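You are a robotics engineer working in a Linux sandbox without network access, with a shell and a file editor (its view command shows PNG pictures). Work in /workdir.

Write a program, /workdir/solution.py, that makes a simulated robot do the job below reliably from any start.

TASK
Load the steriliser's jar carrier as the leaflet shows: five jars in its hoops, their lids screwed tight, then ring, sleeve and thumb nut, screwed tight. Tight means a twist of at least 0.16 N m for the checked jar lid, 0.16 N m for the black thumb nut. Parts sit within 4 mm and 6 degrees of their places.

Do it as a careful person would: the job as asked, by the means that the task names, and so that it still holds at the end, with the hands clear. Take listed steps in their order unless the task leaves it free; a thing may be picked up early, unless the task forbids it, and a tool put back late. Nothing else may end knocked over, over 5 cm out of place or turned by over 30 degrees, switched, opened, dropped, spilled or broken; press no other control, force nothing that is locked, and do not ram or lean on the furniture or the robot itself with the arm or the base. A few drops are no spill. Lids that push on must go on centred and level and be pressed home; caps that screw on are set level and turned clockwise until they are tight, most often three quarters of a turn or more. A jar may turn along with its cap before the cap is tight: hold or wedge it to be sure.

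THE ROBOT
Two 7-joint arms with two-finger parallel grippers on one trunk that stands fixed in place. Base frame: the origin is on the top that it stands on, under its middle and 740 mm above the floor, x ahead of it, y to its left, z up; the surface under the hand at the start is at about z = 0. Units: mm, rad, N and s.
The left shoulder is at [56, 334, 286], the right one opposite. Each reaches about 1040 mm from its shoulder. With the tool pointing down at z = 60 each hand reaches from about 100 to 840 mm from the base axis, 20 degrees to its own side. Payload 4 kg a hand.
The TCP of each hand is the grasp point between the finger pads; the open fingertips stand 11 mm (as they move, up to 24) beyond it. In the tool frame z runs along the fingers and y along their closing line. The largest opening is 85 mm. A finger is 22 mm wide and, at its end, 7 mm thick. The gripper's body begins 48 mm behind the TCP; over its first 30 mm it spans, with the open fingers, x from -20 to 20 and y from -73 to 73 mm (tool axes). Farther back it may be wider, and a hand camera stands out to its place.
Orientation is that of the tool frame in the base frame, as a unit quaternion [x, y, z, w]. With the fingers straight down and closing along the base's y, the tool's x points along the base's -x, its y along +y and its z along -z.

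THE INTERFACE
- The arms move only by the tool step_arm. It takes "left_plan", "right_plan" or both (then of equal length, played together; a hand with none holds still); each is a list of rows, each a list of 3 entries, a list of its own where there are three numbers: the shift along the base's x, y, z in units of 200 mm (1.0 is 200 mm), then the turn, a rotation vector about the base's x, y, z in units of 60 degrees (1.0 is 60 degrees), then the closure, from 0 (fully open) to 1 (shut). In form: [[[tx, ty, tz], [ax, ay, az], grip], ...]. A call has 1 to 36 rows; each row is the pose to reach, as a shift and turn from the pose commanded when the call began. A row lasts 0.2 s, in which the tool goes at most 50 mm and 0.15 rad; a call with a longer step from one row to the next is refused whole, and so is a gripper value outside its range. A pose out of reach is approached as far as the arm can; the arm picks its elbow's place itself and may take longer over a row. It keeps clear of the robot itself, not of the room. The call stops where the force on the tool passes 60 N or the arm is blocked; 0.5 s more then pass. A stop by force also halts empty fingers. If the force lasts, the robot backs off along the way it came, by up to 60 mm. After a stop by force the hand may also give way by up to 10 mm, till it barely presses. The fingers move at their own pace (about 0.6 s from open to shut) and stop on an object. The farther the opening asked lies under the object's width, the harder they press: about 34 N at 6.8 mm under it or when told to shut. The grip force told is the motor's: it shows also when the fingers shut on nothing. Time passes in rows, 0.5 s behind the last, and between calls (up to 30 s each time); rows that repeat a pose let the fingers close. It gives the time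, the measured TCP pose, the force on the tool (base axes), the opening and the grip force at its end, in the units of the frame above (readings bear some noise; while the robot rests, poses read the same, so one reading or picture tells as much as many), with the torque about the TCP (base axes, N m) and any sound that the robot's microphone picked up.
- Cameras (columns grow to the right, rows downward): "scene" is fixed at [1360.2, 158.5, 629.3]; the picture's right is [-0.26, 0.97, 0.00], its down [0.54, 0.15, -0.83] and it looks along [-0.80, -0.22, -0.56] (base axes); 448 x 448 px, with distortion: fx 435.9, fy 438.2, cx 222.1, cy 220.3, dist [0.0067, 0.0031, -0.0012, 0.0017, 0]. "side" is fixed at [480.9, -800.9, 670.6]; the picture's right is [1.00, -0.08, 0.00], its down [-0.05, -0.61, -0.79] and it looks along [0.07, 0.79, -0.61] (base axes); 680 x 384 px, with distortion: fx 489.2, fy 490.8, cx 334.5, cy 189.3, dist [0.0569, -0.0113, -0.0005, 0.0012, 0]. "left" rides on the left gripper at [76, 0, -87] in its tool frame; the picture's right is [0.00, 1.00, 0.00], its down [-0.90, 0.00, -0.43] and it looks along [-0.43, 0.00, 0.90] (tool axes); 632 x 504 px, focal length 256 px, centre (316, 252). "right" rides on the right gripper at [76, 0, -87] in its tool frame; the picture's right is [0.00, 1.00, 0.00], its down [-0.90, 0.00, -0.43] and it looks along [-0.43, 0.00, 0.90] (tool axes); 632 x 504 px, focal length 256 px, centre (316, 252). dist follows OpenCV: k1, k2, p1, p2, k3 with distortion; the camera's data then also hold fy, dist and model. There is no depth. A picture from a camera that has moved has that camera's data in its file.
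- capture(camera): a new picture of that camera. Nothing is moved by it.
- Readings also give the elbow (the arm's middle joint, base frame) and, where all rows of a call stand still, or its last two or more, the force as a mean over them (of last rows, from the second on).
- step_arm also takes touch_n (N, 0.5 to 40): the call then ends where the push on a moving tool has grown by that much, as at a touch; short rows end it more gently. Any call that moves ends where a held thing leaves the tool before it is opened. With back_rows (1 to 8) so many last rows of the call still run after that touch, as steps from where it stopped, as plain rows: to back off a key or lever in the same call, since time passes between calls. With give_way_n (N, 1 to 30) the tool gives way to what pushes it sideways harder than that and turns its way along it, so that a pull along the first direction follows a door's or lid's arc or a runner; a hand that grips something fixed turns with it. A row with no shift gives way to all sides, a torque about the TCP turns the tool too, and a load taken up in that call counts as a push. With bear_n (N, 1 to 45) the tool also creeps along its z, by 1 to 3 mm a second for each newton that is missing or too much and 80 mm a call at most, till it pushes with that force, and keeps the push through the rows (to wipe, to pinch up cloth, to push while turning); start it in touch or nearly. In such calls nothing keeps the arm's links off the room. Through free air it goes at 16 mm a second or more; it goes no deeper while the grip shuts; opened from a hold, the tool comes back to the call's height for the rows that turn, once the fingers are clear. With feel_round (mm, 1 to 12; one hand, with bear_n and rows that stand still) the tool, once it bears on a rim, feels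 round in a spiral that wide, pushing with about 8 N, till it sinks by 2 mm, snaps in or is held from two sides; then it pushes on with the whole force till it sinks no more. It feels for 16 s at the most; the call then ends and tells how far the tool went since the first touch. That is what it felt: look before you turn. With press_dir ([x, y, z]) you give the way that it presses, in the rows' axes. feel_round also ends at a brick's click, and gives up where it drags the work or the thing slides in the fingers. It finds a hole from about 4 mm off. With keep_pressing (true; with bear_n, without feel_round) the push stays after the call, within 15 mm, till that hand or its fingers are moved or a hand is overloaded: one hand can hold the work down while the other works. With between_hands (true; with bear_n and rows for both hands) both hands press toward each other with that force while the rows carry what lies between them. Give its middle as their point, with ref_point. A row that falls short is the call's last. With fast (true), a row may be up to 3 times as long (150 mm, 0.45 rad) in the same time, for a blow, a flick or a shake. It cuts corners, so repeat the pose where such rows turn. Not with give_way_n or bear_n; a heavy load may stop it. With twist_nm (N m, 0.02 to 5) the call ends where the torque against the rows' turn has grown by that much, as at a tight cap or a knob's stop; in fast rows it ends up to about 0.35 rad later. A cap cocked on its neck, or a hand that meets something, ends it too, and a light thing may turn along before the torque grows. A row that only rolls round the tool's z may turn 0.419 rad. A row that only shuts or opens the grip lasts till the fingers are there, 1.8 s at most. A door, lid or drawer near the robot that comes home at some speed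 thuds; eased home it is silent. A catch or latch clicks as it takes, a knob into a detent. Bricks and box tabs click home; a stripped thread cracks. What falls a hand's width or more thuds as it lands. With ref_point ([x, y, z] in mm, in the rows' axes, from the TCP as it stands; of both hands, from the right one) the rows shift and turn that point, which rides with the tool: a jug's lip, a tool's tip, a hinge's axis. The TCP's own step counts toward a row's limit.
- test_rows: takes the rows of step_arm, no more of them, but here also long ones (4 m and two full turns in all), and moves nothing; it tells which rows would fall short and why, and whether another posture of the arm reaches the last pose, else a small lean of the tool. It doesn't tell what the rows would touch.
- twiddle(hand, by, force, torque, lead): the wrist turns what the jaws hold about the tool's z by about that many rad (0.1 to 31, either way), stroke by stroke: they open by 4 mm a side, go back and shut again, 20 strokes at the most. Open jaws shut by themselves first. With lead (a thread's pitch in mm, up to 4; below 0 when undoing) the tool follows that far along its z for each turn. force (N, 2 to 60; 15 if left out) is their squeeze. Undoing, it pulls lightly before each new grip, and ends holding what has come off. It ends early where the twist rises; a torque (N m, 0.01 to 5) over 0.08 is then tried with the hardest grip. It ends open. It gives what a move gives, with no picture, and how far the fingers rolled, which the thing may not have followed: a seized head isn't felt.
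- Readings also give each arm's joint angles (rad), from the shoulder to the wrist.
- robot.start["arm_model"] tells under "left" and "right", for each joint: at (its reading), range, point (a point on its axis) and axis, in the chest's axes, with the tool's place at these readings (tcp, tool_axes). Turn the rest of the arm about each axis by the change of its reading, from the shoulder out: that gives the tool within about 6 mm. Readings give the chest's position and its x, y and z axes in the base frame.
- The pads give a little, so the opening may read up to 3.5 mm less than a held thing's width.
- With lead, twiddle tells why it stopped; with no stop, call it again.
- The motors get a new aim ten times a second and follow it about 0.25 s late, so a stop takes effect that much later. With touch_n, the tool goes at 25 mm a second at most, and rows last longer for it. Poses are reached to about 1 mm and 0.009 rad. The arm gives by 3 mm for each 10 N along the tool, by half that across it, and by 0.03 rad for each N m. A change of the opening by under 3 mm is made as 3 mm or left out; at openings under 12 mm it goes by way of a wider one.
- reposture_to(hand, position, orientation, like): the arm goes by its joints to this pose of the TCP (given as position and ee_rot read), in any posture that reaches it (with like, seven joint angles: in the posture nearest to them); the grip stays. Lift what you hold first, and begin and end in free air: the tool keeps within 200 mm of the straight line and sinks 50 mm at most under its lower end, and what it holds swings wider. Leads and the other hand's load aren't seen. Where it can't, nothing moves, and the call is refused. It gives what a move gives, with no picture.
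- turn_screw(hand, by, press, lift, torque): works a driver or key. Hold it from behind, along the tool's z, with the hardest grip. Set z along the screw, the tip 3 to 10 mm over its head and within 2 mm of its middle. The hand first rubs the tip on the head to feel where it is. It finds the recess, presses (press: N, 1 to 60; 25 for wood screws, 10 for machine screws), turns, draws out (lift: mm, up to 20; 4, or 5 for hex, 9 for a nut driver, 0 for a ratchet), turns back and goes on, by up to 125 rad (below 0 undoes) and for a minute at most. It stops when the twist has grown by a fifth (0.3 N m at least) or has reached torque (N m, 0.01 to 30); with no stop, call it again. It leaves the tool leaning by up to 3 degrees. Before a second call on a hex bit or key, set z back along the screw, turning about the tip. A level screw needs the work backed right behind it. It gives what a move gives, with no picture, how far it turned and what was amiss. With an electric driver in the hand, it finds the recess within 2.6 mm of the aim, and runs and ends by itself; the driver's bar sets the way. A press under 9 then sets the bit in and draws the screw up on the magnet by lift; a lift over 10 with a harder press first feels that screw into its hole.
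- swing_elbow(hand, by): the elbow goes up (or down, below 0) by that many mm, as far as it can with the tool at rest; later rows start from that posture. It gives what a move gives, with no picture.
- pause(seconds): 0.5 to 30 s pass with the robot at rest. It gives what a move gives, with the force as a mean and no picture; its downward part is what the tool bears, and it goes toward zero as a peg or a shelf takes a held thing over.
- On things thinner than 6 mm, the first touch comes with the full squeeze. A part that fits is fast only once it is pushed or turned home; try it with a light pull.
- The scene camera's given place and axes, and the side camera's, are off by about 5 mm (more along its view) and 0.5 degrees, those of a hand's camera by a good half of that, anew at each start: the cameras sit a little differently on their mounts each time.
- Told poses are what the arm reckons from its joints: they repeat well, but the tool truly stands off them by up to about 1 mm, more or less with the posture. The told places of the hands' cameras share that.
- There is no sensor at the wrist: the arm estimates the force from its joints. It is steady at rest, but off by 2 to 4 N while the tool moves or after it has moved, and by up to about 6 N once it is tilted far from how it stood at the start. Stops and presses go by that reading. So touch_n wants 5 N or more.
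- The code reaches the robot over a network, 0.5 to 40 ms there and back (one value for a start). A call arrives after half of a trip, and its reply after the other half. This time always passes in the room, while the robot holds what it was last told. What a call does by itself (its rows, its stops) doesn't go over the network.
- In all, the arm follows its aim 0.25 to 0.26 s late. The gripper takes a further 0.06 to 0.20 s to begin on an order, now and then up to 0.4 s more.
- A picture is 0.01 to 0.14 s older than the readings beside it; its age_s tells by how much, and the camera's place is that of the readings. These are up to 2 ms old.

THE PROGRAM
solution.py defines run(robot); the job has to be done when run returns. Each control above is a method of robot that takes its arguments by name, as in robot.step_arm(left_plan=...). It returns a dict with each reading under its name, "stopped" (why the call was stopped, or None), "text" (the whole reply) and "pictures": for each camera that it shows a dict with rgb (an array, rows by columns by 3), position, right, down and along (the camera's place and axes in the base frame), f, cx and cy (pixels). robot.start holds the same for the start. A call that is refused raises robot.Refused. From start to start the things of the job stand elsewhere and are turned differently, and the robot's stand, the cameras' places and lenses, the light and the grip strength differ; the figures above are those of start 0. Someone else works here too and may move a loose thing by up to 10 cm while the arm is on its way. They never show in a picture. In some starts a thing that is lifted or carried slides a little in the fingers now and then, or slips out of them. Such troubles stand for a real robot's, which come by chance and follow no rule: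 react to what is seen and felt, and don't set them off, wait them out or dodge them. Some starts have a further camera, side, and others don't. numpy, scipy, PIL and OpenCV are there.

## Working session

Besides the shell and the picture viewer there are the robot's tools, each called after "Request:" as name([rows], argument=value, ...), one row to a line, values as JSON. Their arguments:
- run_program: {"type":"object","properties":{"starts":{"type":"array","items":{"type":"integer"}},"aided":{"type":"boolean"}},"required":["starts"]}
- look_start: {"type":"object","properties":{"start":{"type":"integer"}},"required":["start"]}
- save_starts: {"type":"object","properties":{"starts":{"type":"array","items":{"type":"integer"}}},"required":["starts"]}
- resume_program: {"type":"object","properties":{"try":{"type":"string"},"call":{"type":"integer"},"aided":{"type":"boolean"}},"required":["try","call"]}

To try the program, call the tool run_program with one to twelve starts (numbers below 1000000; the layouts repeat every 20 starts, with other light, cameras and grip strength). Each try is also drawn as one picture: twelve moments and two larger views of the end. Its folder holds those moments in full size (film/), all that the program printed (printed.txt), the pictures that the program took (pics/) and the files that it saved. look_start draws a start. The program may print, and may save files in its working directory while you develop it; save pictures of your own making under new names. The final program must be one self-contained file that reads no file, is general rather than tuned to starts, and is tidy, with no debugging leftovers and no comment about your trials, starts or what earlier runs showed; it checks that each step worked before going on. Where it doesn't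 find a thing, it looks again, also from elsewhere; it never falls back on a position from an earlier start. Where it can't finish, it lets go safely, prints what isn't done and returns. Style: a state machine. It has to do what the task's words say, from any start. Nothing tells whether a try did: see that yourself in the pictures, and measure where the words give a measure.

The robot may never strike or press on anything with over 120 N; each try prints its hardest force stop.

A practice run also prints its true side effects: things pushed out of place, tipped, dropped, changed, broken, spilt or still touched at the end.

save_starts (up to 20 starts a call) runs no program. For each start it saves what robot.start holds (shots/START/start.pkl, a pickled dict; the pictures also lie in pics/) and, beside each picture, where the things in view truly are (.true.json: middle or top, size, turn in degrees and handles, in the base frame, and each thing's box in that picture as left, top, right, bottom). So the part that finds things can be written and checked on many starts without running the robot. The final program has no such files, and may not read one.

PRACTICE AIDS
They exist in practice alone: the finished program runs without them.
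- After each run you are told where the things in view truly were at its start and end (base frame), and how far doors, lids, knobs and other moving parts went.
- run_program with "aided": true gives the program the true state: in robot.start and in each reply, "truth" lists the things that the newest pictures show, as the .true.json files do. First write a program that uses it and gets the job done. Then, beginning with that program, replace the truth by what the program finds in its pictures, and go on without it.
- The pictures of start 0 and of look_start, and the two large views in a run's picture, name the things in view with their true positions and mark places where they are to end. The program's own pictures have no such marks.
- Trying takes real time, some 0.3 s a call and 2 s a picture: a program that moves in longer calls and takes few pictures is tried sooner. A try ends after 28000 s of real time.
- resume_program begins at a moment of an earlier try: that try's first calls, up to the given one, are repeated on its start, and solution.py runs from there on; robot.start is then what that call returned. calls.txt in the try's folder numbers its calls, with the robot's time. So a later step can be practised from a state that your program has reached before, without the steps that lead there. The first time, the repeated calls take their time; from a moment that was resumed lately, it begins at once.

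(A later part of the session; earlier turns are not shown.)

```bash
cd /workdir && sed -n 330,624p src/b_world.py
```

```text
        return reply


class Hand:
    """One arm: where it can go without touching anything, and moving it there."""

    def __init__(self, rig, side):
        self.rig, self.world, self.side = rig, rig.world, side
        self.chain = Chain(rig.reading["arm_model"][side], np.array(rig.reading["chest position"]))
        self.aim, self.asked = self.pose, self.opening
        self.load = self.held = None
        self.mount = np.zeros(6)
        way = 1 if side == "left" else -1
        self.parked = min(self.chain.postures(vec(300, 500 * way, 410), tool(-0.6 * way)), key=lambda q: abs(q[2]))
        self.random, self.refused = np.random.default_rng(0), []

    def read(self, name):
        return np.array(self.rig.reading["%s_%s" % (self.side, name)], float)

    @property
    def pose(self):
        return self.read("position"), Rotation.from_quat(self.read("ee_rot")).as_matrix()

    @property
    def joints(self):
        return self.read("joint angles")

    @property
    def opening(self):
        return float(self.read("gripper_width"))

    def twist_about(self, place):
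        """The torque on the tool about the vertical through a place."""
        return float((self.read("torque") + np.cross((self.pose[0] - place) / 1000, self.read("wrist_force")))[2])

    @property
    def carried(self):
        return self.held.moved(self.pose[1], self.pose[0])

    def take(self, thing):
        """Notes that the fingers have closed on a thing, which centres it between them."""
        self.load, self.held = thing, thing.held_from(self.pose)
        spin = self.carried.spin
        self.held.centre[1], self.held.axis = 0, unit(self.held.axis * (1, 0, 1))
        self.held = Thing(thing.kind, self.carried.centre, self.carried.axis, spin).held_from(self.pose)

    def still_holds(self):
        """Whether the load is in the fingers. They feel for one that has slid, as it may hang loosely by its top."""
        if self.load is not None and not self.grips(self.load):
            self.set_opening(max(self.opening - SQUEEZE, 4))
            held = self.held
            hanging = held.centre + held.axis * ((UP * fingertip(self.opening) - held.top) @ held.axis)
            self.held = Thing(held.kind, hanging, held.axis, held.spin)
        return self.load is not None and self.presses

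    @property
    def presses(self):
        return self.read("gripper_force") > 2

    def grips(self, thing):
        """Whether the fingers press on something as wide as this thing."""
        return self.read("gripper_force") > 10 and -4 < self.opening - thing.grip_width < 3

    def look(self):
        return View(self.rig.call("capture", camera=self.side)["pictures"][self.side], self.mount, self.opening)

    @property
    def other(self):
        return next(hand for hand in self.rig.hands if hand is not self)

    def spheres(self, q, opening=None):
        p, R, points, _ = self.chain.forward(q)
        hand = hand_spheres(self.opening if opening is None else opening)
        links, radii = link_spheres(points)
        return p[:, None] + hand[:, :3] @ R.transpose(0, 2, 1), hand[:, 3], links, radii

    def link_room(self, q, beside=None):
        """Room from the arm's links to the things and to the robot itself, the other arm being parked or beside."""
        hand, hand_radii, links, radii = self.spheres(q)
        room = (self.world.distance(links[:, 6:]) - radii[6:]).min(1)
        big = hand_radii >= 15
        moving, moving_radii = np.hstack([links[:, 6:], hand[:, big]]), np.r_[radii[6:], hand_radii[big]]
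        own = np.linalg.norm(moving[:, 11:, None] - links[:, None, :8], axis=-1) - moving_radii[11:, None] - radii[:8]
        theirs, _, their_links, _ = self.other.spheres(self.other.parked if beside is None else beside)
        fixed = np.vstack([their_links[0], theirs[0, big]])
        fixed_radii = np.r_[radii[:6] - 10, radii[6:] + 25, hand_radii[big] + 25]
        apart = np.linalg.norm(moving[:, :, None] - fixed, axis=-1) - moving_radii[:, None] - fixed_radii
        return np.minimum(room, np.minimum(own.min((1, 2)) + 10, apart.min((1, 2))))

    def travel_room(self, q):
        """Room of the whole arm with its load."""
        p, R, _, _ = self.chain.forward(q)
        hand = hand_spheres(self.opening)
        if self.load is not None:
            hand = np.vstack([hand, np.pad(self.held.shell(), ((0, 0), (0, 1)))])
        points = p[:, None] + hand[:, :3] @ R.transpose(0, 2, 1)
        room = (self.world.distance(points, [self.load]) - hand[:, 3]).min(1)
        return np.minimum(room, self.link_room(q, self.other.joints))

    def follow(self, q, poses, spare=1.0):
        """Of postures at the first pose, those that get along straight lines through the others with some spare."""
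        start = q = q[self.link_room(q) > 2 + 5 * spare] if len(q) else q
        slack = self.chain.slack(q)
        for a, b in zip(poses, poses[1:]):
            for p, R in between(a, b, steps_between(a, b, 60, 0.5)):
                if not len(q):
                    break
                q, good = self.chain.refine(q, p, R)
                good &= (self.chain.slack(q) > 0.05 + 0.07 * spare) & (q[:, 3] > 0.25 + 0.2 * spare)
                good &= self.link_room(q) > 2 + 5 * spare
                start, q, slack = start[good], q[good], np.minimum(slack, self.chain.slack(q))[good]
        return start, slack

    def posture_for(self, poses, origin=None):
        """The best posture from which to go through these poses, and its cost; None where there is none."""
        q, slack = self.follow(self.chain.postures(*poses[0]), poses)
        if not len(q):
            return None, math.inf
        origin = self.joints if origin is None else origin
        change = np.abs(q - origin)
        cost = (change.max(1) + 0.15 * change.sum(1) + 0.8 * np.abs(q[:, 2]) + 6 * np.maximum(0.3 - slack, 0)
                + 3 * np.maximum(0.7 - q[:, 3], 0) + np.maximum(50 - self.link_room(q), 0) / 25)
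        return q[cost.argmin()], float(cost.min())

    def trace(self, poses, **stops):
        """Passes through poses, one in each row; tells whether a stop that was asked for ended that."""
        grip = float(np.clip(1 - self.asked / FULL_OPENING, 0, 1))
        for first in range(0, len(poses), 36):
            part, (p, R) = poses[first:first + 36], self.aim
            rows = [[((q - p) / 200).tolist(), (rotvec(S @ R.T) / (np.pi / 3)).tolist(), grip] for q, S in part]
            stopped = self.rig.call("step_arm", **{self.side + "_plan": rows}, **stops)["stopped"]
            if not stops and not stopped and not self.is_at(part[-1]):
                self.rig.call("pause", seconds=1.0)
            missed = not stops and not self.is_at(part[-1])
            self.aim = self.pose if stopped or missed else part[-1]
            if missed or stopped and (not stops or self.load is not None and "left the tool" in stopped):
                raise Trouble("the %s hand did not get where it was sent (%s)" % (self.side, stopped))
            if stopped:
                return True
        return False

    def is_at(self, pose):
        return norm(self.pose[0] - pose[0]) < 3.5 and norm(rotvec(self.pose[1] @ pose[1].T)) < 0.04

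    def line(self, p=None, R=None, opening=None, pace=45.0, turn=0.14, dwell=0, **stops):
        goal = (self.aim[0] if p is None else np.array(p, float), self.aim[1] if R is None else R)
        self.asked = self.asked if opening is None else float(np.clip(opening, 0, FULL_OPENING))
        return self.trace(between(self.aim, goal, steps_between(self.aim, goal, pace, turn)) + [goal] * dwell, **stops)

    def set_opening(self, opening):
        self.line(opening=opening, dwell=1, twist_nm=2)

    def reach(self, pose):
        """Brings the open fingers round a thing, and stops if they meet it."""
        if self.line(*pose, pace=8, touch_n=10) and norm(self.pose[0] - pose[0]) > 3:
            raise Trouble("the %s fingers met something on their way" % self.side)

    def lower(self, z):
        """Goes down to a height, or until the load rests on something."""
        self.line(at_height(self.aim[0], z), pace=5, touch_n=6)

    def push(self, **means):
        """Bears lightly on the load, and then stays wherever that has taken the hand."""
        self.line(bear_n=8, **means)
        self.assume(self.joints, self.pose)

    def grip(self, thing):
        self.set_opening(thing.grip_width - SQUEEZE)
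        if not self.grips(thing):
            raise Trouble("the %s fingers did not close on the %s" % (self.side, thing.kind))

    def let_go(self, back=RETREAT):
        """Opens the fingers and draws them back along themselves, and off the post if they are round that."""
        if self.presses or self.load is not None:
            self.set_opening(self.opening + 11)
        self.load = None
        p = self.aim[0] - back * self.aim[1][:, 2]
        if self.world.carrier is not None and gap(p, self.world.carrier.centre) < 25:
            p[2] = max(p[2], POST_TOP + 44)
        if self.line(p, pace=30, twist_nm=2):
            self.line(p, pace=30, twist_nm=2)

    def free_between(self, a, b, room):
        """Whether the way keeps the wanted room, or near its two ends at least the room that there is."""
        count = int(np.abs(b - a).max() / 0.12 + np.abs(b - a)[:4].max() / 0.03) + 2
        q = np.linspace(a, b, count)
        if any(np.linalg.norm(q - (c + d) / 2, axis=1).min() < norm(d - c) / 4 for c, d in self.refused):
            return False
        moved = np.linalg.norm(self.chain.forward(q)[0][:, None] - room[0], axis=-1)
        needed = np.minimum(room[2], (room[1] + 0.025 * min(room[2], 6) * moved).min(1))
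        return all((self.travel_room(q[i::4]) >= needed[i::4]).all() for i in range(min(4, count)))

    def raised(self, q, lift):
        """A posture like q with the hand higher, or as much of that as the arm allows."""
        p, R, _, _ = self.chain.forward(q)
        up, good = self.chain.refine(q, p[0] + UP * lift, R[0], 14)
        if good[0] and self.chain.slack(up)[0] > 0.08 and up[0, 3] > 0.25:
            return up[0]
        return q - vec(0, np.sign(q[1]) * lift / max(gap(p[0], self.chain.shoulder), 300), 0, 0, 0, 0, 0)

    def route(self, goal, margin):
        """Postures to pass on a free way to the goal posture."""
        start = self.joints
        ends = np.array([start, goal])
        room = (self.chain.forward(ends)[0], self.travel_room(ends) - (1 if margin > 2 else 5), margin)
        if room[1][1] < -4 * (margin <= 2):
            return None

        def shortened(way):
            kept = [way[0]]
            for here, after in zip(way[1:], way[2:]):
                if not self.free_between(kept[-1], after, room):
                    kept.append(here)
            return kept[1:] + [goal]

        if self.free_between(start, goal, room):
            return [goal]
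        heights = room[0][:, 2]
        for level in sorted(set(heights.max() + vec(0, 45, 100)) | {240, 300, 370, 440}):
            tops = [self.raised(q, level - z) if level > z + 10 else q for q, z in zip((start, goal), heights)]
            way = [start, *tops, goal]
            if all(a is b or self.free_between(a, b, room) for a, b in zip(way, way[1:])):
                return shortened(way)
        way = self.explored(start, goal, room)
        return way and shortened(way)

    def explored(self, start, goal, room):
        """A way found by growing short free steps at random from both ends until they can be joined, or None."""
        trees = [[[q]] + [[q, up] for up in (self.raised(q, lift) for lift in (40, 120, 240))
                          if self.free_between(q, up, room)] for q in (start, goal)]
        for k in range(400):
            own, other = trees[k % 2], trees[1 - k % 2]
            aim = (start + goal) / 2 + self.random.normal(size=7) * vec(0.9, 0.6, 0.9, 0.6, 0.8, 0.7, 1)
            way = min(own, key=lambda way: norm(way[-1] - aim))
            q = way[-1] + 0.5 * unit(aim - way[-1])
            if self.chain.slack(q) > 0.1 and q[3] > 0.3 and self.free_between(way[-1], q, room):
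                own.append(way + [q])
                rest = min(other, key=lambda way: norm(way[-1] - q))
                if self.free_between(q, rest[-1], room):
                    return (own[-1] + rest[::-1])[::-1 if k % 2 else 1]
        return None

    def travel(self, goal):
        """Goes to a posture through free air, and by another way where the robot refuses a piece of one."""
        self.refused = []
        while len(self.refused) < 4:
            way = self.route(goal, 25) or self.route(goal, 14) or self.route(goal, 6) or self.route(goal, 1)
            if way is None:
                break
            if all(self.go_straight(q) for q in way):
                return
        raise Trouble("the %s arm has no free way" % self.side)

    def go_straight(self, goal):
        """Goes evenly by the joints, in pieces short enough to be followed as planned; tells whether it got there."""
        start = self.joints
        if np.abs(goal - start).max() < 0.01:
            return True
        for piece in np.linspace(start, goal, self.pieces(start, goal) + 1)[1:]:
            p, R, _, _ = self.chain.forward(piece)
            try:
                self.assume(piece, (p[0], R[0]))
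            except Refusal:
                self.refused.append((self.joints, piece))
                return False
        return True

    def assume(self, q, pose):
        """Goes by the joints to a pose, in the posture nearest to q."""
        stopped = self.rig.call("reposture_to", hand=self.side, position=pose[0].tolist(), like=q.tolist(),
                                orientation=Rotation.from_matrix(pose[1]).as_quat().tolist())["stopped"]
        self.aim = pose
        if stopped or norm(self.pose[0] - pose[0]) > 4:
            self.aim = self.pose
            raise Trouble("the %s arm was held up on its way (%s)" % (self.side, stopped))

    def pieces(self, a, b):
        for count in range(1, 6):
            path = self.chain.forward(np.linspace(a, b, 8 * count + 1))[0]
            parts = [path[8 * i:8 * i + 9] for i in range(count)]
            if all(np.linalg.norm(part - np.linspace(part[0], part[-1], 9), axis=1).max() < 130
                   and part[:, 2].min() > min(part[0, 2], part[-1, 2]) - 30 for part in parts):
                return count
        return 6

    def park(self):
        if norm(self.pose[0] - self.chain.forward(self.parked)[0][0]) > 10:
            self.travel(self.parked)

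    def go(self, poses):
        """Goes to the first of these poses in a posture from which the others can be reached."""
        q, _ = self.posture_for(poses)
        if q is None:
            raise Trouble("the %s hand cannot reach there" % self.side)
        self.travel(q)
```

```bash
cd /workdir && sed -n 1,320p src/d_find.py
```

```text
# ---------------------------------------------------------------- the round parts, known by their outlines

NEAR, FAR, SIDE = range(3)
FINE, MEDIUM, COARSE = 0.7, 1.4, None


class Outline:
    """The edges of a round part.

    Each is given as (NEAR or FAR arc, or SIDE lines; height above the foot, or its span; radius; the end from
    which alone it shows, or 0; how light, redness and yellowness typically step outwards; how plain it is).
    """

    def __init__(self, look, density):
        rows, (size, height) = [], SIZES[look.split()[-1]]
        for arc, z, radius, end, *weights in EDGES[look]:
            low, high = z if arc == SIDE else (z, z)
            count = max(int((high - low if arc == SIDE else 3.2 * radius) * density / size), 4)
            for t in (np.arange(count) + 0.5) / count:
                level = low + (high - low) * t - height / 2
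                if arc == SIDE:
                    rows += [(level, radius, 0, way, 0, 0, way * (high - low) / count, end, *weights)
                             for way in (-1, 1)]
                elif arc == NEAR:
                    rows += [(level, radius, 0, 2 * t - 1, 0, 2 / count, 0, end, *weights)]
                else:
                    rows += [(level, radius, 2 * np.pi * t, 1 - 2 * t, 2 * np.pi / count, -2 / count, 0, end, *weights)]
        self.table = np.array(rows, np.float32).T
        self.weights = self.table[8:]

    def pieces(self, view, centres, axes):
        """Points and tangents in the camera's axes, for many poses at once."""
        level, radius, angle, by_limb, sweep, sweep_by_limb, rise, end = self.table[:8]
        place, frame = view.camera()
        centres, axes = ((centres - place) @ frame).astype(np.float32), (axes @ frame).astype(np.float32)
        above = -(centres * axes).sum(1, keepdims=True)
        facing = -centres - above * axes + np.float32(1e-3)
        away = np.linalg.norm(facing, axis=1, keepdims=True)
        facing /= away
        centres, axes, facing, beside = (a.T[..., None] for a in (centres, axes, facing, np.cross(axes, facing)))
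        limb = np.arccos(np.minimum(radius / away, 1))
        angle = angle + by_limb * limb
        cos, sin = radius * np.cos(angle), radius * np.sin(angle)
        tangents = (cos * beside - sin * facing) * (sweep + sweep_by_limb * limb) + rise * axes * (limb > 0)
        return centres + level * axes + cos * facing + sin * beside, tangents * ((above - level) * end >= 0)


EDGES = {
    "jar": [(NEAR, 66, 23.5, 0, 1.1, -.8, -.9, .6), (FAR, 66, 23.5, 1, 1.1, -1.1, -1.1, .8),
            (FAR, 66, 20.4, 1, -.5, .6, .7, .3), (FAR, 51.5, 23.5, 1, .8, -.4, -.3, .4),
            (NEAR, 44.2, 24.6, 0, 1.2, -1, -.4, .7), (NEAR, 3.5, 24.5, 0, -.4, .7, .4, .3),
            (NEAR, 2.5, 27, 0, 1, -.8, -.8, .8), (SIDE, (3, 51), 27.2, 0, .2, -.4, -.5, .5)],
    "lying jar": [(NEAR, 66, 23.4, 0, -.1, .4, .6, .4), (FAR, 66, 23.5, 1, .6, -.6, -.7, .7),
                  (NEAR, 52, 23.5, 0, -.5, .4, .4, .3), (NEAR, 44.2, 24.4, 0, .8, -.7, -.5, .5),
                  (NEAR, 4.5, 22.7, 0, .7, -.2, -.3, .4), (FAR, 4.5, 23, -1, .6, -.9, -.6, .4),
                  (NEAR, 1.5, 26.3, 0, .4, -.5, -.5, .3), (SIDE, (3, 51), 27.2, 0, .2, -.3, -.5, .7),
                  (SIDE, (6, 44), 24.7, 0, 0, .6, -.1, .3), (SIDE, (57, 66), 23.3, 0, -.7, .4, 0, .4)],
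    "lid": [(NEAR, 10.4, 25.9, 1, 1.2, -1, -.5, .7), (FAR, 10.4, 25.9, 1, 1, -.4, -1.1, .6),
            (NEAR, .7, 26.2, 1, -.5, 1, -.6, .6), (SIDE, (0, 10.5), 26.5, 0, 0, .6, -.7, .3),
            (NEAR, 10.4, 26, -1, .5, -1.3, .9, .8), (NEAR, 0, 26.6, -1, -.7, -.3, .5, .4),
            (FAR, 0, 25.8, -1, .4, -1.1, 1, .5), (FAR, 0, 23.9, -1, 1.1, -.6, .5, .5)],
    "sleeve": [(NEAR, 39.5, 4.4, 1, -1.2, .7, -.1, .8), (FAR, 39.5, 4.4, 1, -1.1, .7, 0, .7),
               (NEAR, 40, 10, 0, 1, -.8, -.7, .7), (FAR, 40, 10.1, 1, .9, -.5, -.2, .7),
               (NEAR, 0, 9.7, 0, -.4, .7, .6, .5), (SIDE, (0, 40), 9.8, 0, -.1, .4, .4, .5)],
    "lying sleeve": [(NEAR, 40, 10, 0, -.9, .6, 0, .6), (FAR, 40, 10, 1, -.4, .5, .3, .3),
                     (NEAR, 0, 10, 0, .9, -.6, 0, .6), (FAR, 0, 10, -1, .4, -.5, -.3, .3),
                     (SIDE, (0, 40), 9.8, 0, .8, -.1, .3, .5)],
    "nut": [(NEAR, 17.2, 3.9, 1, -1.2, -.4, -.5, .8), (FAR, 17.2, 3.9, 1, -1.2, -.2, -.4, .7),
            (NEAR, 16.5, 15.2, 0, .3, -.7, -.7, .3), (FAR, 16, 15.2, 1, -.7, -.7, -.8, .6),
            (NEAR, 1.5, 15, 0, -.6, -.3, -.4, .3), (SIDE, (0, 17), 15.3, 0, -.7, -.5, -.6, .5)],
    "ring": [(NEAR, 22.3, 4, 1, -1.2, .3, .2, .8), (FAR, 22.3, 4, 1, -1.2, .3, .2, .8),
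             (NEAR, 22, 11, 1, 1, -.6, -.5, .6), (FAR, 22, 11.3, 1, .8, -.8, -.8, .5),
             (NEAR, 3.3, 57.4, 1, -1.1, 1, 1, .7), (FAR, 3.3, 57.4, 1, -1, 1, 1, .7),
             (NEAR, 3.3, 74.2, 1, 1.1, -1.1, -1.1, .9), (FAR, 3.3, 74.2, 1, 1.1, -1.1, -1.1, .8)],
    "raised ring": [(NEAR, 22.3, 4, 1, -1.2, 0, 0, .8), (FAR, 22.3, 4, 1, -1.2, 0, 0, .8),
                    (NEAR, 22, 11, 1, 0, 0, 0, .4), (FAR, 22, 11.3, 1, 0, 0, 0, .4),
                    (NEAR, 3.3, 57.4, 1, 0, 0, 0, .5), (FAR, 3.3, 57.4, 1, 0, 0, 0, .5),
                    (NEAR, 3.3, 74.2, 1, 0, 0, 0, .7), (FAR, 3.3, 74.2, 1, 0, 0, 0, .7)]}
OUTLINES = {(look, fine): Outline(look, 8 if fine else 2.2) for look in EDGES for fine in (False, True)}


def agreement(look, sights, centres, axes, scale=FINE):
    """How well the pictures show a part's edges for each pose: about one where it is, zero elsewhere."""
    outline = OUTLINES[look, scale == FINE]
    total, usual = np.zeros(len(centres)), np.full(len(centres), 30.0)
    for view, seen in sights:
        pixels = view.project(centres)
        near = np.flatnonzero((np.abs(pixels / view.middle - 1) < 1.15).all(1))
        if len(near):
            found, length = view.along_edges(*outline.pieces(view, centres[near], axes[near]), scale, seen)
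            total[near] += sum((edge * length) @ weight for edge, weight in zip(found, outline.weights))
            usual[near] += length @ (outline.weights ** 2).sum(0)
    return total / usual


def freedom(shifts=(), turns=()):
    """The ways in which a pose may vary, each as long as it is likely to."""
    return np.array([np.r_[shift, 0, 0, 0] for shift in shifts] + [np.r_[0, 0, 0, turn] for turn in turns])


def fit(thing, sights, ways, scale=FINE, rounds=12, count=120):
    """The pose near the thing's that agrees best with the pictures, and how well."""
    def poses(tries):
        change = tries @ ways
        return thing.centre + change[:, :3], Rotation.from_rotvec(change[:, 3:]).apply(thing.axis)

    def score(tries):
        return agreement(thing.look, sights, *poses(tries), scale) - 0.002 * (tries ** 2).sum(1)

    best, value = climb(score, np.zeros(len(ways)), np.ones(len(ways)), rounds, count)
    centres, axes = poses(best[None])
    return Thing(thing.kind, centres[0], axes[0], thing.spin), value


def refit(thing, sights, ways):
    """Fits to blurred edges first and then to sharp ones."""
    rounds = 4 + len(ways)
    return fit(fit(thing, sights, ways, MEDIUM, rounds, 80)[0], sights, 0.45 * ways, FINE, rounds, 80)


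def in_sight(view, thing, others):
    """Where the picture shows neither the gripper nor anything that stands in front of the thing."""
    lens = view.camera()[0]
    return view.beside([other for other in others if norm(other.top - lens) < norm(thing.top - lens) - 12])


# ---------------------------------------------------------------- straight edges: board, leaflet, spokes

def stitches(corners, weights, spacing):
    """Points and tangents along the lines from corner to corner, and how the edge there looks."""
    rows = []
    for a, b in zip(np.array(corners, float), np.array(corners[1:], float)):
        count = int(norm(b - a) / spacing) + 1
        rows += [np.r_[a + (b - a) * (k + 0.5) / count, (b - a) / count, weights] for k in range(count)]
    return np.array(rows, np.float32).T


BOARD_EDGES = stitches([(*(BOARD_HALF - 1) * signs, BOARD_TOP) for signs in
                        ((-1, -1), (1, -1), (1, 1), (-1, 1), (-1, -1))], (-.3, -.1, -.55, .55), 22)
LEAFLET_EDGES = stitches([(-210, 38, 265), (-210, -95, 3), (210, -95, 3), (210, 38, 265)], (1, -1.1, -1.1, .8), 18)
SPOKE_EDGES = np.hstack([stitches([rot(k * FIFTH * UP) @ (x, 3.6 * side, 0) for x in (17, 54)[::-side]],
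                                  (1, -1, -1, .7), 6) for k in range(5) for side in (-1, 1)])


def line_agreement(edges, sights, places, yaws, scale):
    """How well the pictures show these edges for each place and turn about the vertical."""
    turns = Rotation.from_rotvec(np.outer(yaws, UP)).as_matrix()
    total, usual = 0, 100
    for view, seen in sights:
        lens, frame = view.camera()
        local = (frame.T @ turns).astype(np.float32)
        points = local @ edges[:3] + ((places - lens) @ frame).astype(np.float32)[..., None]
        found, length = view.along_edges(*(a.transpose(1, 0, 2) for a in (points, local @ edges[3:6])), scale, seen)
        total = total + sum((edge * length) @ weight for edge, weight in zip(found, edges[6:]))
        usual = usual + length @ (edges[6:] ** 2).sum(0)
    return total / np.sqrt(usual) / np.sqrt(len(sights))


def search_flat(edges, views, centre, yaws, alongs, acrosses):
    """The board or the leaflet: first the line it stands along, then its place on that line."""
    sights = [(view, view.clear) for view in views]

    def score(tries, scale=MEDIUM):
        at = complex(*centre[:2]) + (tries[:, 0] + 1j * tries[:, 1]) * np.exp(1j * tries[:, 2])
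        return line_agreement(edges, sights, np.column_stack([at.real, at.imag, 0 * at.real]), tries[:, 2], scale)

    def better(start):
        tries = start + np.outer(alongs, (1, 0, 0))
        rough, _ = climb(score, tries[score(tries).argmax()], (8, 4, 0.02), 6, 64)
        return climb(lambda tries: score(tries, FINE), rough, (2, 1.5, 0.005), 6, 64)

    tries = np.stack(np.meshgrid([0.0], acrosses, yaws), -1).reshape(-1, 3)
    (along, side, yaw), value = max(map(better, peaks(tries * (1, 1, 300), score(tries), 20, 5) / (1, 1, 300)),
                                    key=lambda result: result[1])
    return Flat(*(centre + rot(yaw * UP) @ (along, side, 0))[:2], yaw), value


def peaks(places, values, apart, count):
    """The best places, each at some distance from the better ones."""
    kept, values = [], values.copy()
    while len(kept) < count and values.max() > -np.inf:
        kept.append(places[values.argmax()])
        values[np.linalg.norm(places[:, :3] - kept[-1][:3], axis=1) < apart] = -np.inf
    return np.array(kept)


def find_furniture(world, views):
    """Finds the board under the carrier and the leaflet behind it."""
    board, sure = search_flat(BOARD_EDGES, views, world.carrier.centre, np.arange(0, np.pi, 0.015),
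                              np.arange(-250, 251, 5.0), np.arange(-90, 91, 5.0))
    if heading(board.yaw + np.pi / 2) @ board.centre > 0:
        board.yaw -= np.pi
    leaflet, surer = search_flat(LEAFLET_EDGES, views, board.to_base((0, 330, 0)),
                                 board.yaw + np.arange(-0.5, 0.5, 0.018), np.arange(-300, 301, 5.0),
                                 np.arange(-100, 140, 4.0))
    if sure < 6.5 or surer < 11.5:
        raise Trouble("the board or the leaflet could not be made out")
    world.board, world.leaflet, world.pegs = board, leaflet, [board.to_base((320, 10, 0))]


def spokes_turn(ring, sights):
    """The ring's turn about the vertical."""
    yaws = np.arange(0, FIFTH, 0.01)
    places = np.tile(ring.foot + UP * RING_THICKNESS, (len(yaws), 1))
    return float(yaws[line_agreement(SPOKE_EDGES, sights, places, yaws, FINE).argmax()])


# ---------------------------------------------------------------- looking for parts

AXES = np.eye(3)


def astride(world, kind, places):
    """Centres and axes of a flat part that leans from the table on the board's edge."""
    radius, height = SIZES[kind]
    local = world.board.to_local(places)[:, :2]
    beyond = np.abs(local) - BOARD_HALF
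    out = np.maximum(beyond, 0) + 1e-3 * (beyond == beyond.max(1, keepdims=True))
    away = np.linalg.norm(out, axis=1)
    out = np.pad(np.sign(local) * out / away[:, None], ((0, 0), (0, 1))) @ rot(world.board.yaw * UP).T
    tilt = np.full(len(places), 0.4)
    for _ in range(4):
        tilt = np.arctan2(BOARD_TOP, away - height / 2 * np.sin(tilt) + radius * np.cos(tilt))
    sin, cos = np.sin(tilt)[:, None], np.cos(tilt)[:, None]
    return places * (1, 1, 0) + UP * (radius * sin + height / 2 * cos), UP * cos + out * sin


def lying_poses(kind, feet, slope, sweep):
    """Centres and axes of a long part that lies over these places, with its top end raised by slope."""
    radius, height = SIZES[kind]
    axes = np.array([math.cos(slope) * heading(a) + math.sin(slope) * UP for a in np.arange(0, sweep, np.pi / 9)])
    centres = feet + UP * (radius * math.cos(slope) + height / 2 * math.sin(abs(slope)))
    return np.repeat(centres, len(axes), axis=0), np.tile(axes, (len(feet), 1))


def resting_poses(world, look, places):
    """Centres and axes that a part may have at these places, on the table, on the board or on the board's edge."""
    kind = look.split()[-1]
    radius, height = SIZES[kind]
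    inside = -box_distance(world.board.to_local(places)[:, :2], BOARD_HALF)
    floor = places + np.outer(inside > 0, UP * BOARD_TOP)
    edge = places[(inside < 2) & (inside > -max(radius, height / 2))]
    if look == kind:
        poses = [(floor + UP * height / 2, np.tile(UP, (len(places), 1)))]
    else:
        poses = [lying_poses(kind, floor, 0, 2 * np.pi if kind == "jar" else np.pi)]
    if kind in ("lid", "nut"):
        poses.append(astride(world, kind, edge))
    if kind == "lid":
        poses += [(centres, -axes) for centres, axes in poses]
    poses += [lying_poses(kind, edge, slope, 2 * np.pi)
              for slope in {"sleeve": [0.45], "lying jar": [0.26, -0.26]}.get(look, [])]
    return tuple(np.vstack(column) for column in zip(*poses))


def at_rest(world, thing, sights):
    """The best fit among the poses near the thing's in which it would plainly rest, and how well it fits."""
    inside, results = world.within_board(thing.centre), []
    for floor in {BOARD_TOP * (inside > margin) for margin in (-4, 4)}:
        if thing.lying:
            lying = Thing(thing.kind, at_height(thing.centre, floor + thing.radius), at_height(thing.axis, 0))
            results.append(refit(lying, sights, freedom(AXES[:2] * 1.5, [UP * 0.03])))
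        else:
            results.append(refit(thing.levelled(floor), sights, freedom(AXES[:2] * 2.5)))
    if thing.kind == "lid" and -thing.radius < inside < 3:
        def poses(tries):
            centres, axes = astride(world, thing.kind, np.pad(tries, ((0, 0), (0, 1))))
            return centres, thing.sense * axes

        best, value = climb(lambda tries: agreement(thing.look, sights, *poses(tries)), thing.centre[:2], (2, 2), 7, 64)
        results.append((Thing(thing.kind, *(column[0] for column in poses(best[None]))), value))
    return max(results, key=lambda result: result[1])


def on_its_collar(world, nut, sights):
    """The best fit near a leaning nut's pose in which its collar touches the ground, and how well it fits."""
    floor = world.floor(nut.foot + COLLAR_RADIUS * unit(at_height(nut.axis, 0)))

    def poses(tries):
        axes = Rotation.from_rotvec(tries[:, 2:] @ across(nut.axis)).apply(nut.axis)
        z = floor + COLLAR_RADIUS * np.hypot(*axes[:, :2].T) + nut.height / 2 * axes[:, 2]
        return np.column_stack([tries[:, :2], z]), axes

    best, value = climb(lambda tries: agreement("nut", sights, *poses(tries)), (*nut.centre[:2], 0, 0),
                        (2, 2, 0.1, 0.1), 10, 80)
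    return Thing("nut", *(column[0] for column in poses(best[None]))), value


def sights_of(thing, views, others):
    """The nearest views that show the thing, each with what of it is not hidden."""
    views = sorted((view for view in views if view.shows(thing.centre)),
                   key=lambda view: norm(view.camera()[0] - thing.centre))
    return [(view, in_sight(view, thing, others)) for view in views[:5]]


def plain_in(view, thing, others):
    """Whether one picture by itself shows the thing."""
    return fit(thing, [(view, in_sight(view, thing, others))], freedom(AXES * 0.5), FINE, 4, 40)[1] > 0.45


def settle(world, thing, views, others):
    """Fits a loose part to the views, and tells how well it fits; it leans only where that shows clearly."""
    sights = sights_of(thing, views, others)
    if not sights:
        return thing, 0.0
    give = 0.07 if thing.kind in ("lid", "nut") or thing.leaning else 0.02
    if thing.lying:
        ways = freedom(AXES * vec(3, 3, 1), [UP * 0.12, across(thing.axis)[0] * give])
    else:
        ways = freedom(AXES * vec(2.5, 2.5, 1.5), np.array(across(thing.axis)) * give)
    thing, _ = fit(thing, sights, ways, COARSE, 7, 80)
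    thing, value = refit(thing, sights, freedom(AXES * 1.3, np.array(across(thing.axis)) * 1.3 * give))
    if thing.kind == "nut":
        thing, value = on_its_collar(world, thing, sights)
    resting, resting_value = at_rest(world, thing, sights)
    size = max(thing.radius, thing.height / 2)
    on_edge = -size - 3 < world.within_board(thing.centre) < 5
    propped = any(gap(thing.centre, centre) < size + radius + 2 for centre, radius in footprints(world, others))
```

```bash
cd /workdir && sed -n 320,613p src/d_find.py
```

```text
    propped = any(gap(thing.centre, centre) < size + radius + 2 for centre, radius in footprints(world, others))
    share = 0.96 if on_edge and thing.leaning and thing.kind != "lid" else 0.76 if on_edge or propped else 0.6
    if resting_value > share * value:
        thing, value = resting, resting_value
    if thing.kind == "ring":
        thing.spin = spokes_turn(thing, sights)
    return thing, value


def footprints(world, things):
    """Middle and radius of the carrier and of these things."""
    return [(world.carrier.centre, PLATE_RADIUS)] + [(thing.centre, thing.radius) for thing in things]


def likeliest(look, views, centres, axes, count):
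    """Of many poses, those in which the views best show a part that looks like this."""
    kind, sights = look.split()[-1], [(view, view.clear) for view in views]
    values = np.concatenate([agreement(look, sights, centres[i:i + 4000], axes[i:i + 4000], COARSE)
                             for i in range(0, len(centres), 4000)])
    return [Thing(kind, pose[:3], pose[3:])
            for pose in peaks(np.hstack([centres, axes]), values, 0.8 * SIZES[kind][0] + 6, count)]


def candidates(world, look, views, count, others, places):
    """Fits of parts that look like this at the likeliest of the places, each with how well it fits."""
    guesses = likeliest(look, views, *resting_poses(world, look, places), count)
    if look == "lying jar":
        guesses += [Thing("jar", guess.centre + shift * guess.axis, -guess.axis) for guess in guesses
                    for shift in (-6, 6)]
    return [settle(world, guess, views, others) for guess in guesses]


def free_places(world, kind, step, others, near=None):
    """A grid of places on and beside the board, or near a thing, that nothing else takes up."""
    half = (540, 290) if near is None else (14, 14)
    places = np.stack(np.meshgrid(*(np.arange(-h, h, step) for h in half), [0.0]), -1).reshape(-1, 3)
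    places = world.board.to_base(places + (0, 20, 0)) if near is None else places + at_height(near.centre, 0)
    free = (world.leaflet_distance(places + UP * 10) > 0) & (places[:, 0] > 40)
    for centre, radius in footprints(world, others):
        free &= np.linalg.norm(places[:, :2] - centre[:2], axis=1) > radius + 0.5 * min(SIZES[kind])
    return places[free]


def propped_fits(world, guess, axes, views, others):
    """Fits of a part that rests on or against something near a guess, starting from the likeliest of these axes."""
    around = np.array(list(itertools.product((-7, 0, 7), repeat=3)))
    centres, axes = np.repeat(guess.centre + around, len(axes), axis=0), np.tile(axes, (len(around), 1))
    values = agreement(guess.look, sights_of(guess, views, others), centres, axes, COARSE)
    return [settle(world, Thing(guess.kind, centres[i], axes[i]), views, others) for i in np.argsort(-values)[:3]]


def surest(fits, least_standing, least_lying):
    """Of the fits that are good enough, the best one at each place; the surest first."""
    kept, least = [], {False: least_standing, True: least_lying}
    for thing, value in sorted(fits, key=lambda result: least[result[0].lying] - result[1]):
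        if value > least[thing.lying] and all(gap(thing.centre, other.centre) > 1.3 * other.radius for other in kept):
            kept.append(thing)
    return kept


def search_parts(world, kind, views, count, others, near=None):
    """Up to count loose parts of a kind, the surest first; near tells where one is believed to be.

    A jar or the ring that does not show plainly is also tried as leaning on something.
    """
    fits, least = [], vec(0.52, 0.66 if near is None else 0.58)
    for look, coarser in (kind, 1.0), ("lying " + kind, 1.4):
        places = free_places(world, kind, coarser * (3 if SIZES[kind][0] < 20 else 4), others, near)
        if look in EDGES and len(places) and sum(value > 0.82 for _, value in fits) < count:
            fits = candidates(world, look, views, count + (3 if near is None else 1), others, places) + fits
    if near is not None:
        fits.append(settle(world, near, views, others))
    sure = len(surest(fits, *least))
    if sure < count and kind in ("jar", "ring"):
        for doubtful in surest(fits, *least - 0.35)[sure:count + 2]:
            axes = [unit(axis) for k in (1, 2, 3) for axis in circle(doubtful.axis, doubtful.axis, 0.2 * k, 6 * k)]
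            fits += propped_fits(world, doubtful, axes, views, others)
    return surest(fits, *least)[:count]


def stray_lid(world, views, others):
    """A lid that rests on or against something, at any tilt, looked for where most views show red; or None."""
    places = np.stack(np.meshgrid(np.arange(-540, 540, 8), np.arange(-270, 310, 8), np.arange(12, 112, 8)), -1)
    places = world.board.to_base(places.reshape(-1, 3))
    places = places[world.leaflet_distance(places) > 5]
    lids = [other for other in others if other.kind == "lid"]
    redness = sum(sample(view.redness() * view.beside(lids), *view.project(places).T[..., None]) for view in views)
    axes = Rotation.random(150, random_state=0).apply(UP)
    fits = [result for place in peaks(places, redness[:, 0], 25, 5)
            for result in propped_fits(world, Thing("lid", place), axes, views, others)]
    lid, value = max(fits, key=lambda result: result[1])
    return lid if value > 0.6 and all(norm(lid.centre - other.centre) > 20 for other in lids) else None


def stray_ring(world, views, others):
    """The ring where it lies on the jars or leans against them from the board; or None."""
    (radius, height), steps = SIZES["ring"], np.arange(-180, 181, 4.0)
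    places = np.stack(np.meshgrid(steps, steps, [0.0]), -1).reshape(-1, 3)
    away = np.linalg.norm(places, axis=1)
    on_top = places[away < PLATE_RADIUS] + UP * (SEATS["ring"] + height / 2)
    poses = [(on_top, np.tile(UP, (len(on_top), 1)))]
    for tilt, skew in itertools.product(np.arange(0.45, 1.4, 0.1), np.arange(-0.6, 0.61, 0.15)):
        beside = (away > radius) & (away < PLATE_RADIUS + radius * math.cos(tilt))
        out = places[beside] / away[beside, None] @ rot(skew * UP)
        poses.append((places[beside] + UP * (BOARD_TOP + radius * math.sin(tilt) + height / 2 * math.cos(tilt)),
                      math.cos(tilt) * UP + math.sin(tilt) * out))
    centres, axes = (np.vstack(column) for column in zip(*poses))
    guesses = likeliest("raised ring", views, world.carrier.centre + centres, axes, 3)
    ring, value = max((settle(world, guess, views, others) for guess in guesses), key=lambda result: result[1])
    return ring if value > 0.4 else None


def measure_fitted(world, thing, views, turns=()):
    """Fits a part that sits in the carrier to the views, level unless turns are allowed; tells how well it fits."""
    sights = sights_of(thing, views, [other for other in world.fitted()
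                                      if other.kind != "ring" and gap(other.centre, thing.centre) > 12])
    if not sights:
        return thing, 0.0
    level = Thing(thing.kind, thing.centre, UP, thing.spin)
    found, value = refit(level, sights, freedom(AXES * vec(1.6, 1.6, 1.2), turns))
    if thing.kind == "ring":
        found.spin = spokes_turn(found, sights)
    return found, value


def skin(held):
    """Points on a held thing's top and on the side that faces the lens, from its middle, in the tool frame."""
    points = []
    for centre, axis, radius, half in held.cylinders():
        points += [circle(centre + half * axis, axis, r, int(4 * r))
                   for r in np.arange(radius + 1, max(radius - 17, 2), -1.3)]
        rim = circle(0, axis, radius, int(4 * radius))
        rim = rim[rim @ (LENS - centre) > 1.3 * radius ** 2]
        points += [centre + z * axis + rim for z in np.arange(-half - 1, half, 1.6)]
    return np.vstack(points) - held.centre


def measure_held(held, before, now):
    """A thing between the pads, by a picture from when it was gripped and a new one, and how surely it is seen.

    It counts as slid only where that shows clearly. Glass changes with what is behind it, so its outline counts too.
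    """
    points, pivot, (p, R) = skin(held), vec(0, 0.02, 0), now.tool_pose()

    def looks(view, tries, scale):
        turns = Rotation.from_rotvec(tries[:, 3:] * pivot).as_matrix()
        u, v = np.moveaxis(view.on_tool(held.centre + tries[:, None, :3] + points @ turns.transpose(0, 2, 1)), -1, 0)
        return np.dstack([sample(maps, u, v) for maps in view.edges(scale)]) * sample(view.clear, u, v)[..., None]

    def score(tries, scale=FINE):
        a, b = looks(before, np.zeros((1, 4)), scale), looks(now, tries, scale)
        likeness = (a * b).sum((1, 2)) / np.sqrt((a * a).sum() * (b * b).sum((1, 2)) + 1e-6)
        if held.kind == "jar":
            centres, axes = held.centre + tries[:, :3], Rotation.from_rotvec(tries[:, 3:] * pivot).apply(held.axis)
            likeness += 0.4 * agreement("jar", [(now, now.clear)], p + centres @ R.T, axes @ R.T, scale)
        return likeness - 0.003 * np.abs(tries[:, 3])

    tries = [(x, 0, z, 0) for x in np.arange(-21, 22, 1.5) for z in np.arange(-12, 15, 1.5)]
    tries = np.array(tries + [(x, 0, z, turn) for x in (-3, -1.5, 0, 1.5, 3) for z in (-3, -1.5, 0, 1.5, 3)
                              for turn in (-12, -9, -6, -3, 3, 6, 9, 12)])
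    starts = peaks(tries[:, [0, 2, 3]], score(tries, MEDIUM), 4, 3)
    best, value = max((climb(score, (x, 0, z, turn), (1, 0.4, 1, 1.5), 8, 48) for x, z, turn in starts),
                      key=lambda result: result[1])
    unmoved = float(score(np.zeros((1, 4)))[0])
    if value < unmoved + 0.08:
        return held, unmoved
    turn = rot(best[3] * pivot)
    return held.moved(turn, held.centre - turn @ held.centre + best[:3]), value


# ---------------------------------------------------------------- keeping the picture of the table up to date

def uppermost(world):
    return world.of("ring", True) or [world.in_slot("lid", jar.slot) or jar for jar in world.of("jar", True)]


def carriers_under_parts(world, views, hiding):
    """The likeliest places of a carrier whose plate is mostly hidden, by the uppermost parts in it."""
    parts, old, sights = uppermost(world), world.carrier, [(view, view.beside(hiding)) for view in views]
    offsets, maps = np.arange(-208, 209, 4.0), {}
    places = old.centre + np.stack(np.meshgrid(offsets, offsets, [0.0]), -1).reshape(-1, 3)
    for kind, z in {part.kind: part.centre[2] for part in parts}.items():
        values = agreement(kind, sights, places + UP * z, np.tile(UP, (len(places), 1)), COARSE)
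        maps[kind] = values.reshape(len(offsets), -1).astype(np.float32)
    tries = np.stack(np.meshgrid(*[np.arange(-140, 141, 2.0)] * 2, np.arange(-0.6, 0.61, 0.05)), -1).reshape(-1, 3)
    values = -0.05 * np.abs(tries[:, 2])
    for part in parts:
        at = tries[:, :1] + 1j * tries[:, 1:2] + np.exp(1j * tries[:, 2:]) * complex(*(part.centre - old.centre)[:2])
        values += sample(maps[part.kind], (at.real - offsets[0]) / 4, (at.imag - offsets[0]) / 4)[:, 0]
    for x, y, turn in peaks(tries, values, 20, 2):
        if parts[0].kind == "ring":
            found = measure_fitted(world, Thing("ring", parts[0].centre + (x, y, 0)), views)[0]
            yield Flat(*found.centre[:2], found.spin - world.ring_turn(parts[0]))
        else:
            yield Flat(old.centre[0] + x, old.centre[1] + y, old.yaw + turn)


def hole_matches(world, views, hiding=()):
    """The carrier as each view shows it near where it is believed to be, and how surely."""
    matches = [match_holes(view, world.carrier, 6, 0.06, world.fitted() + list(hiding))[:2] for view in views]
    return [flat for flat, _ in matches], vec(*(sureness for _, sureness in matches))


def carrier_shows(world, views, hiding=()):
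    """Whether the carrier is seen where it is believed to be, by its holes or by the uppermost parts in it."""
    by_holes = hole_matches(world, views, hiding)[1].max()
    if by_holes > 11:
        return True
    fits = [(part, *measure_fitted(world, part, views)) for part in uppermost(world)]
    values = [value * (gap(found.centre, part.centre) < 6) for part, found, value in fits if value]
    return bool(values) and np.mean(values) > (0.2 if by_holes > 8.5 else 0.28)


def locate_carrier(world, views, hiding=()):
    """Finds the carrier anywhere on the table."""
    believed, guesses, tried = world.carrier, [], []
    if not world.of("ring", True):
        for carrier, _ in sorted((guess for view in views for guess in carriers_in(view, vec(480, -30, 0), 320)),
                                 key=lambda guess: -guess[1]):
            if len(guesses) < 4 and all(gap(carrier.centre, other.centre) > 5 for other in guesses):
                guesses.append(carrier)
    if uppermost(world):
        guesses += [believed, *carriers_under_parts(world, views, hiding)]
    for carrier in guesses:
        world.move_carrier(carrier)
        sureness = (hole_matches(world, views, hiding)[1] ** 2).sum()
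        tried.append((carrier, sureness * carrier_shows(world, views, hiding)))
        world.move_carrier(believed or carrier)
    carrier, sureness = max(tried, key=lambda result: result[1])
    if not sureness:
        world.carrier = believed
        raise Trouble("the carrier is not found")
    world.move_carrier(carrier)


def track_carrier(world, views, hiding=()):
    """Measures the carrier where it is believed to be."""
    if not carrier_shows(world, views, hiding):
        raise Trouble("the carrier is no longer where it was")
    flats, sureness = hole_matches(world, views, hiding)
    places, weights = [(*flat.centre[:2], flat.yaw) for flat in flats], list(np.maximum(sureness - 4.5, 0))
    for ring in world.of("ring", True):
        places.append((*measure_fitted(world, ring, views)[0].centre[:2], world.carrier.yaw))
        weights.append(8)
    if sum(weights) > 1:
        world.move_carrier(Flat(*np.average(places, 0, weights)))


def note(world, kind, slot, found):
    """Notes what was found in a slot, or with None that it is empty."""
    thing = world.in_slot(kind, slot)
    if thing is not None and found is not None:
        thing.adopt(found)
    elif thing is not None:
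        world.things.remove(thing)
    elif found is not None:
        found.slot = slot
        world.things.append(found)


def read_carrier(world, views):
    """Measures the parts in the carrier, and notes any that has got into its slot or out of it unawares."""
    for slot in range(0 if world.of("ring", True) else COUNTS["jar"]):
        known = world.in_slot("lid", slot)
        jar, as_jar = measure_fitted(world, world.in_slot("jar", slot) or world.seat("jar", slot), views)
        lid, as_lid = measure_fitted(world, known or world.seat("lid", slot), views)
        in_place = gap(lid.centre, world.hoop(slot)) < 7
        if in_place and as_lid > max(0.42 if known else 0.55, as_jar + 0.1):
            lid.centre[2] = np.clip(lid.foot[2], SCREWED_DOWN["lid"], SEATS["lid"]) + lid.height / 2
            note(world, "lid", slot, lid)
            note(world, "jar", slot, Thing("jar", at_height(lid.centre, SEATS["jar"] + jar.height / 2)))
        elif known and known.screwed:
            continue
        elif as_jar > max(0.45, as_lid * in_place + 0.1) or 0 < as_jar < 0.2 and as_lid < 0.3:
            note(world, "lid", slot, None)
            note(world, "jar", slot, jar if as_jar > 0.45 else None)
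    for kind, below in ("ring", "lid"), ("sleeve", "ring"), ("nut", "sleeve"):
        thing = world.in_slot(kind, 0)
        if not world.free_slots(below) and (thing is None and not world.of(kind) or kind == "ring" and thing):
            found, value = measure_fitted(world, thing or world.seat(kind, 0), views)
            if value > 0.27 and gap(found.centre, world.carrier.centre) < 3.5:
                note(world, kind, 0, found)


def find_parts(world, views):
    """Finds the parts that are not yet in the carrier."""
    known = world.fitted()
    for kind in "ring", "jar", "lid", "nut", "sleeve":
        if world.free_slots(kind):
            known += search_parts(world, kind, views, len(world.free_slots(kind)), known)
    for kind, stray in ("lid", stray_lid), ("ring", stray_ring):
        while sum(thing.kind == kind for thing in known) < COUNTS[kind] and (found := stray(world, views, known)):
            known.append(found)
    world.things = known
```

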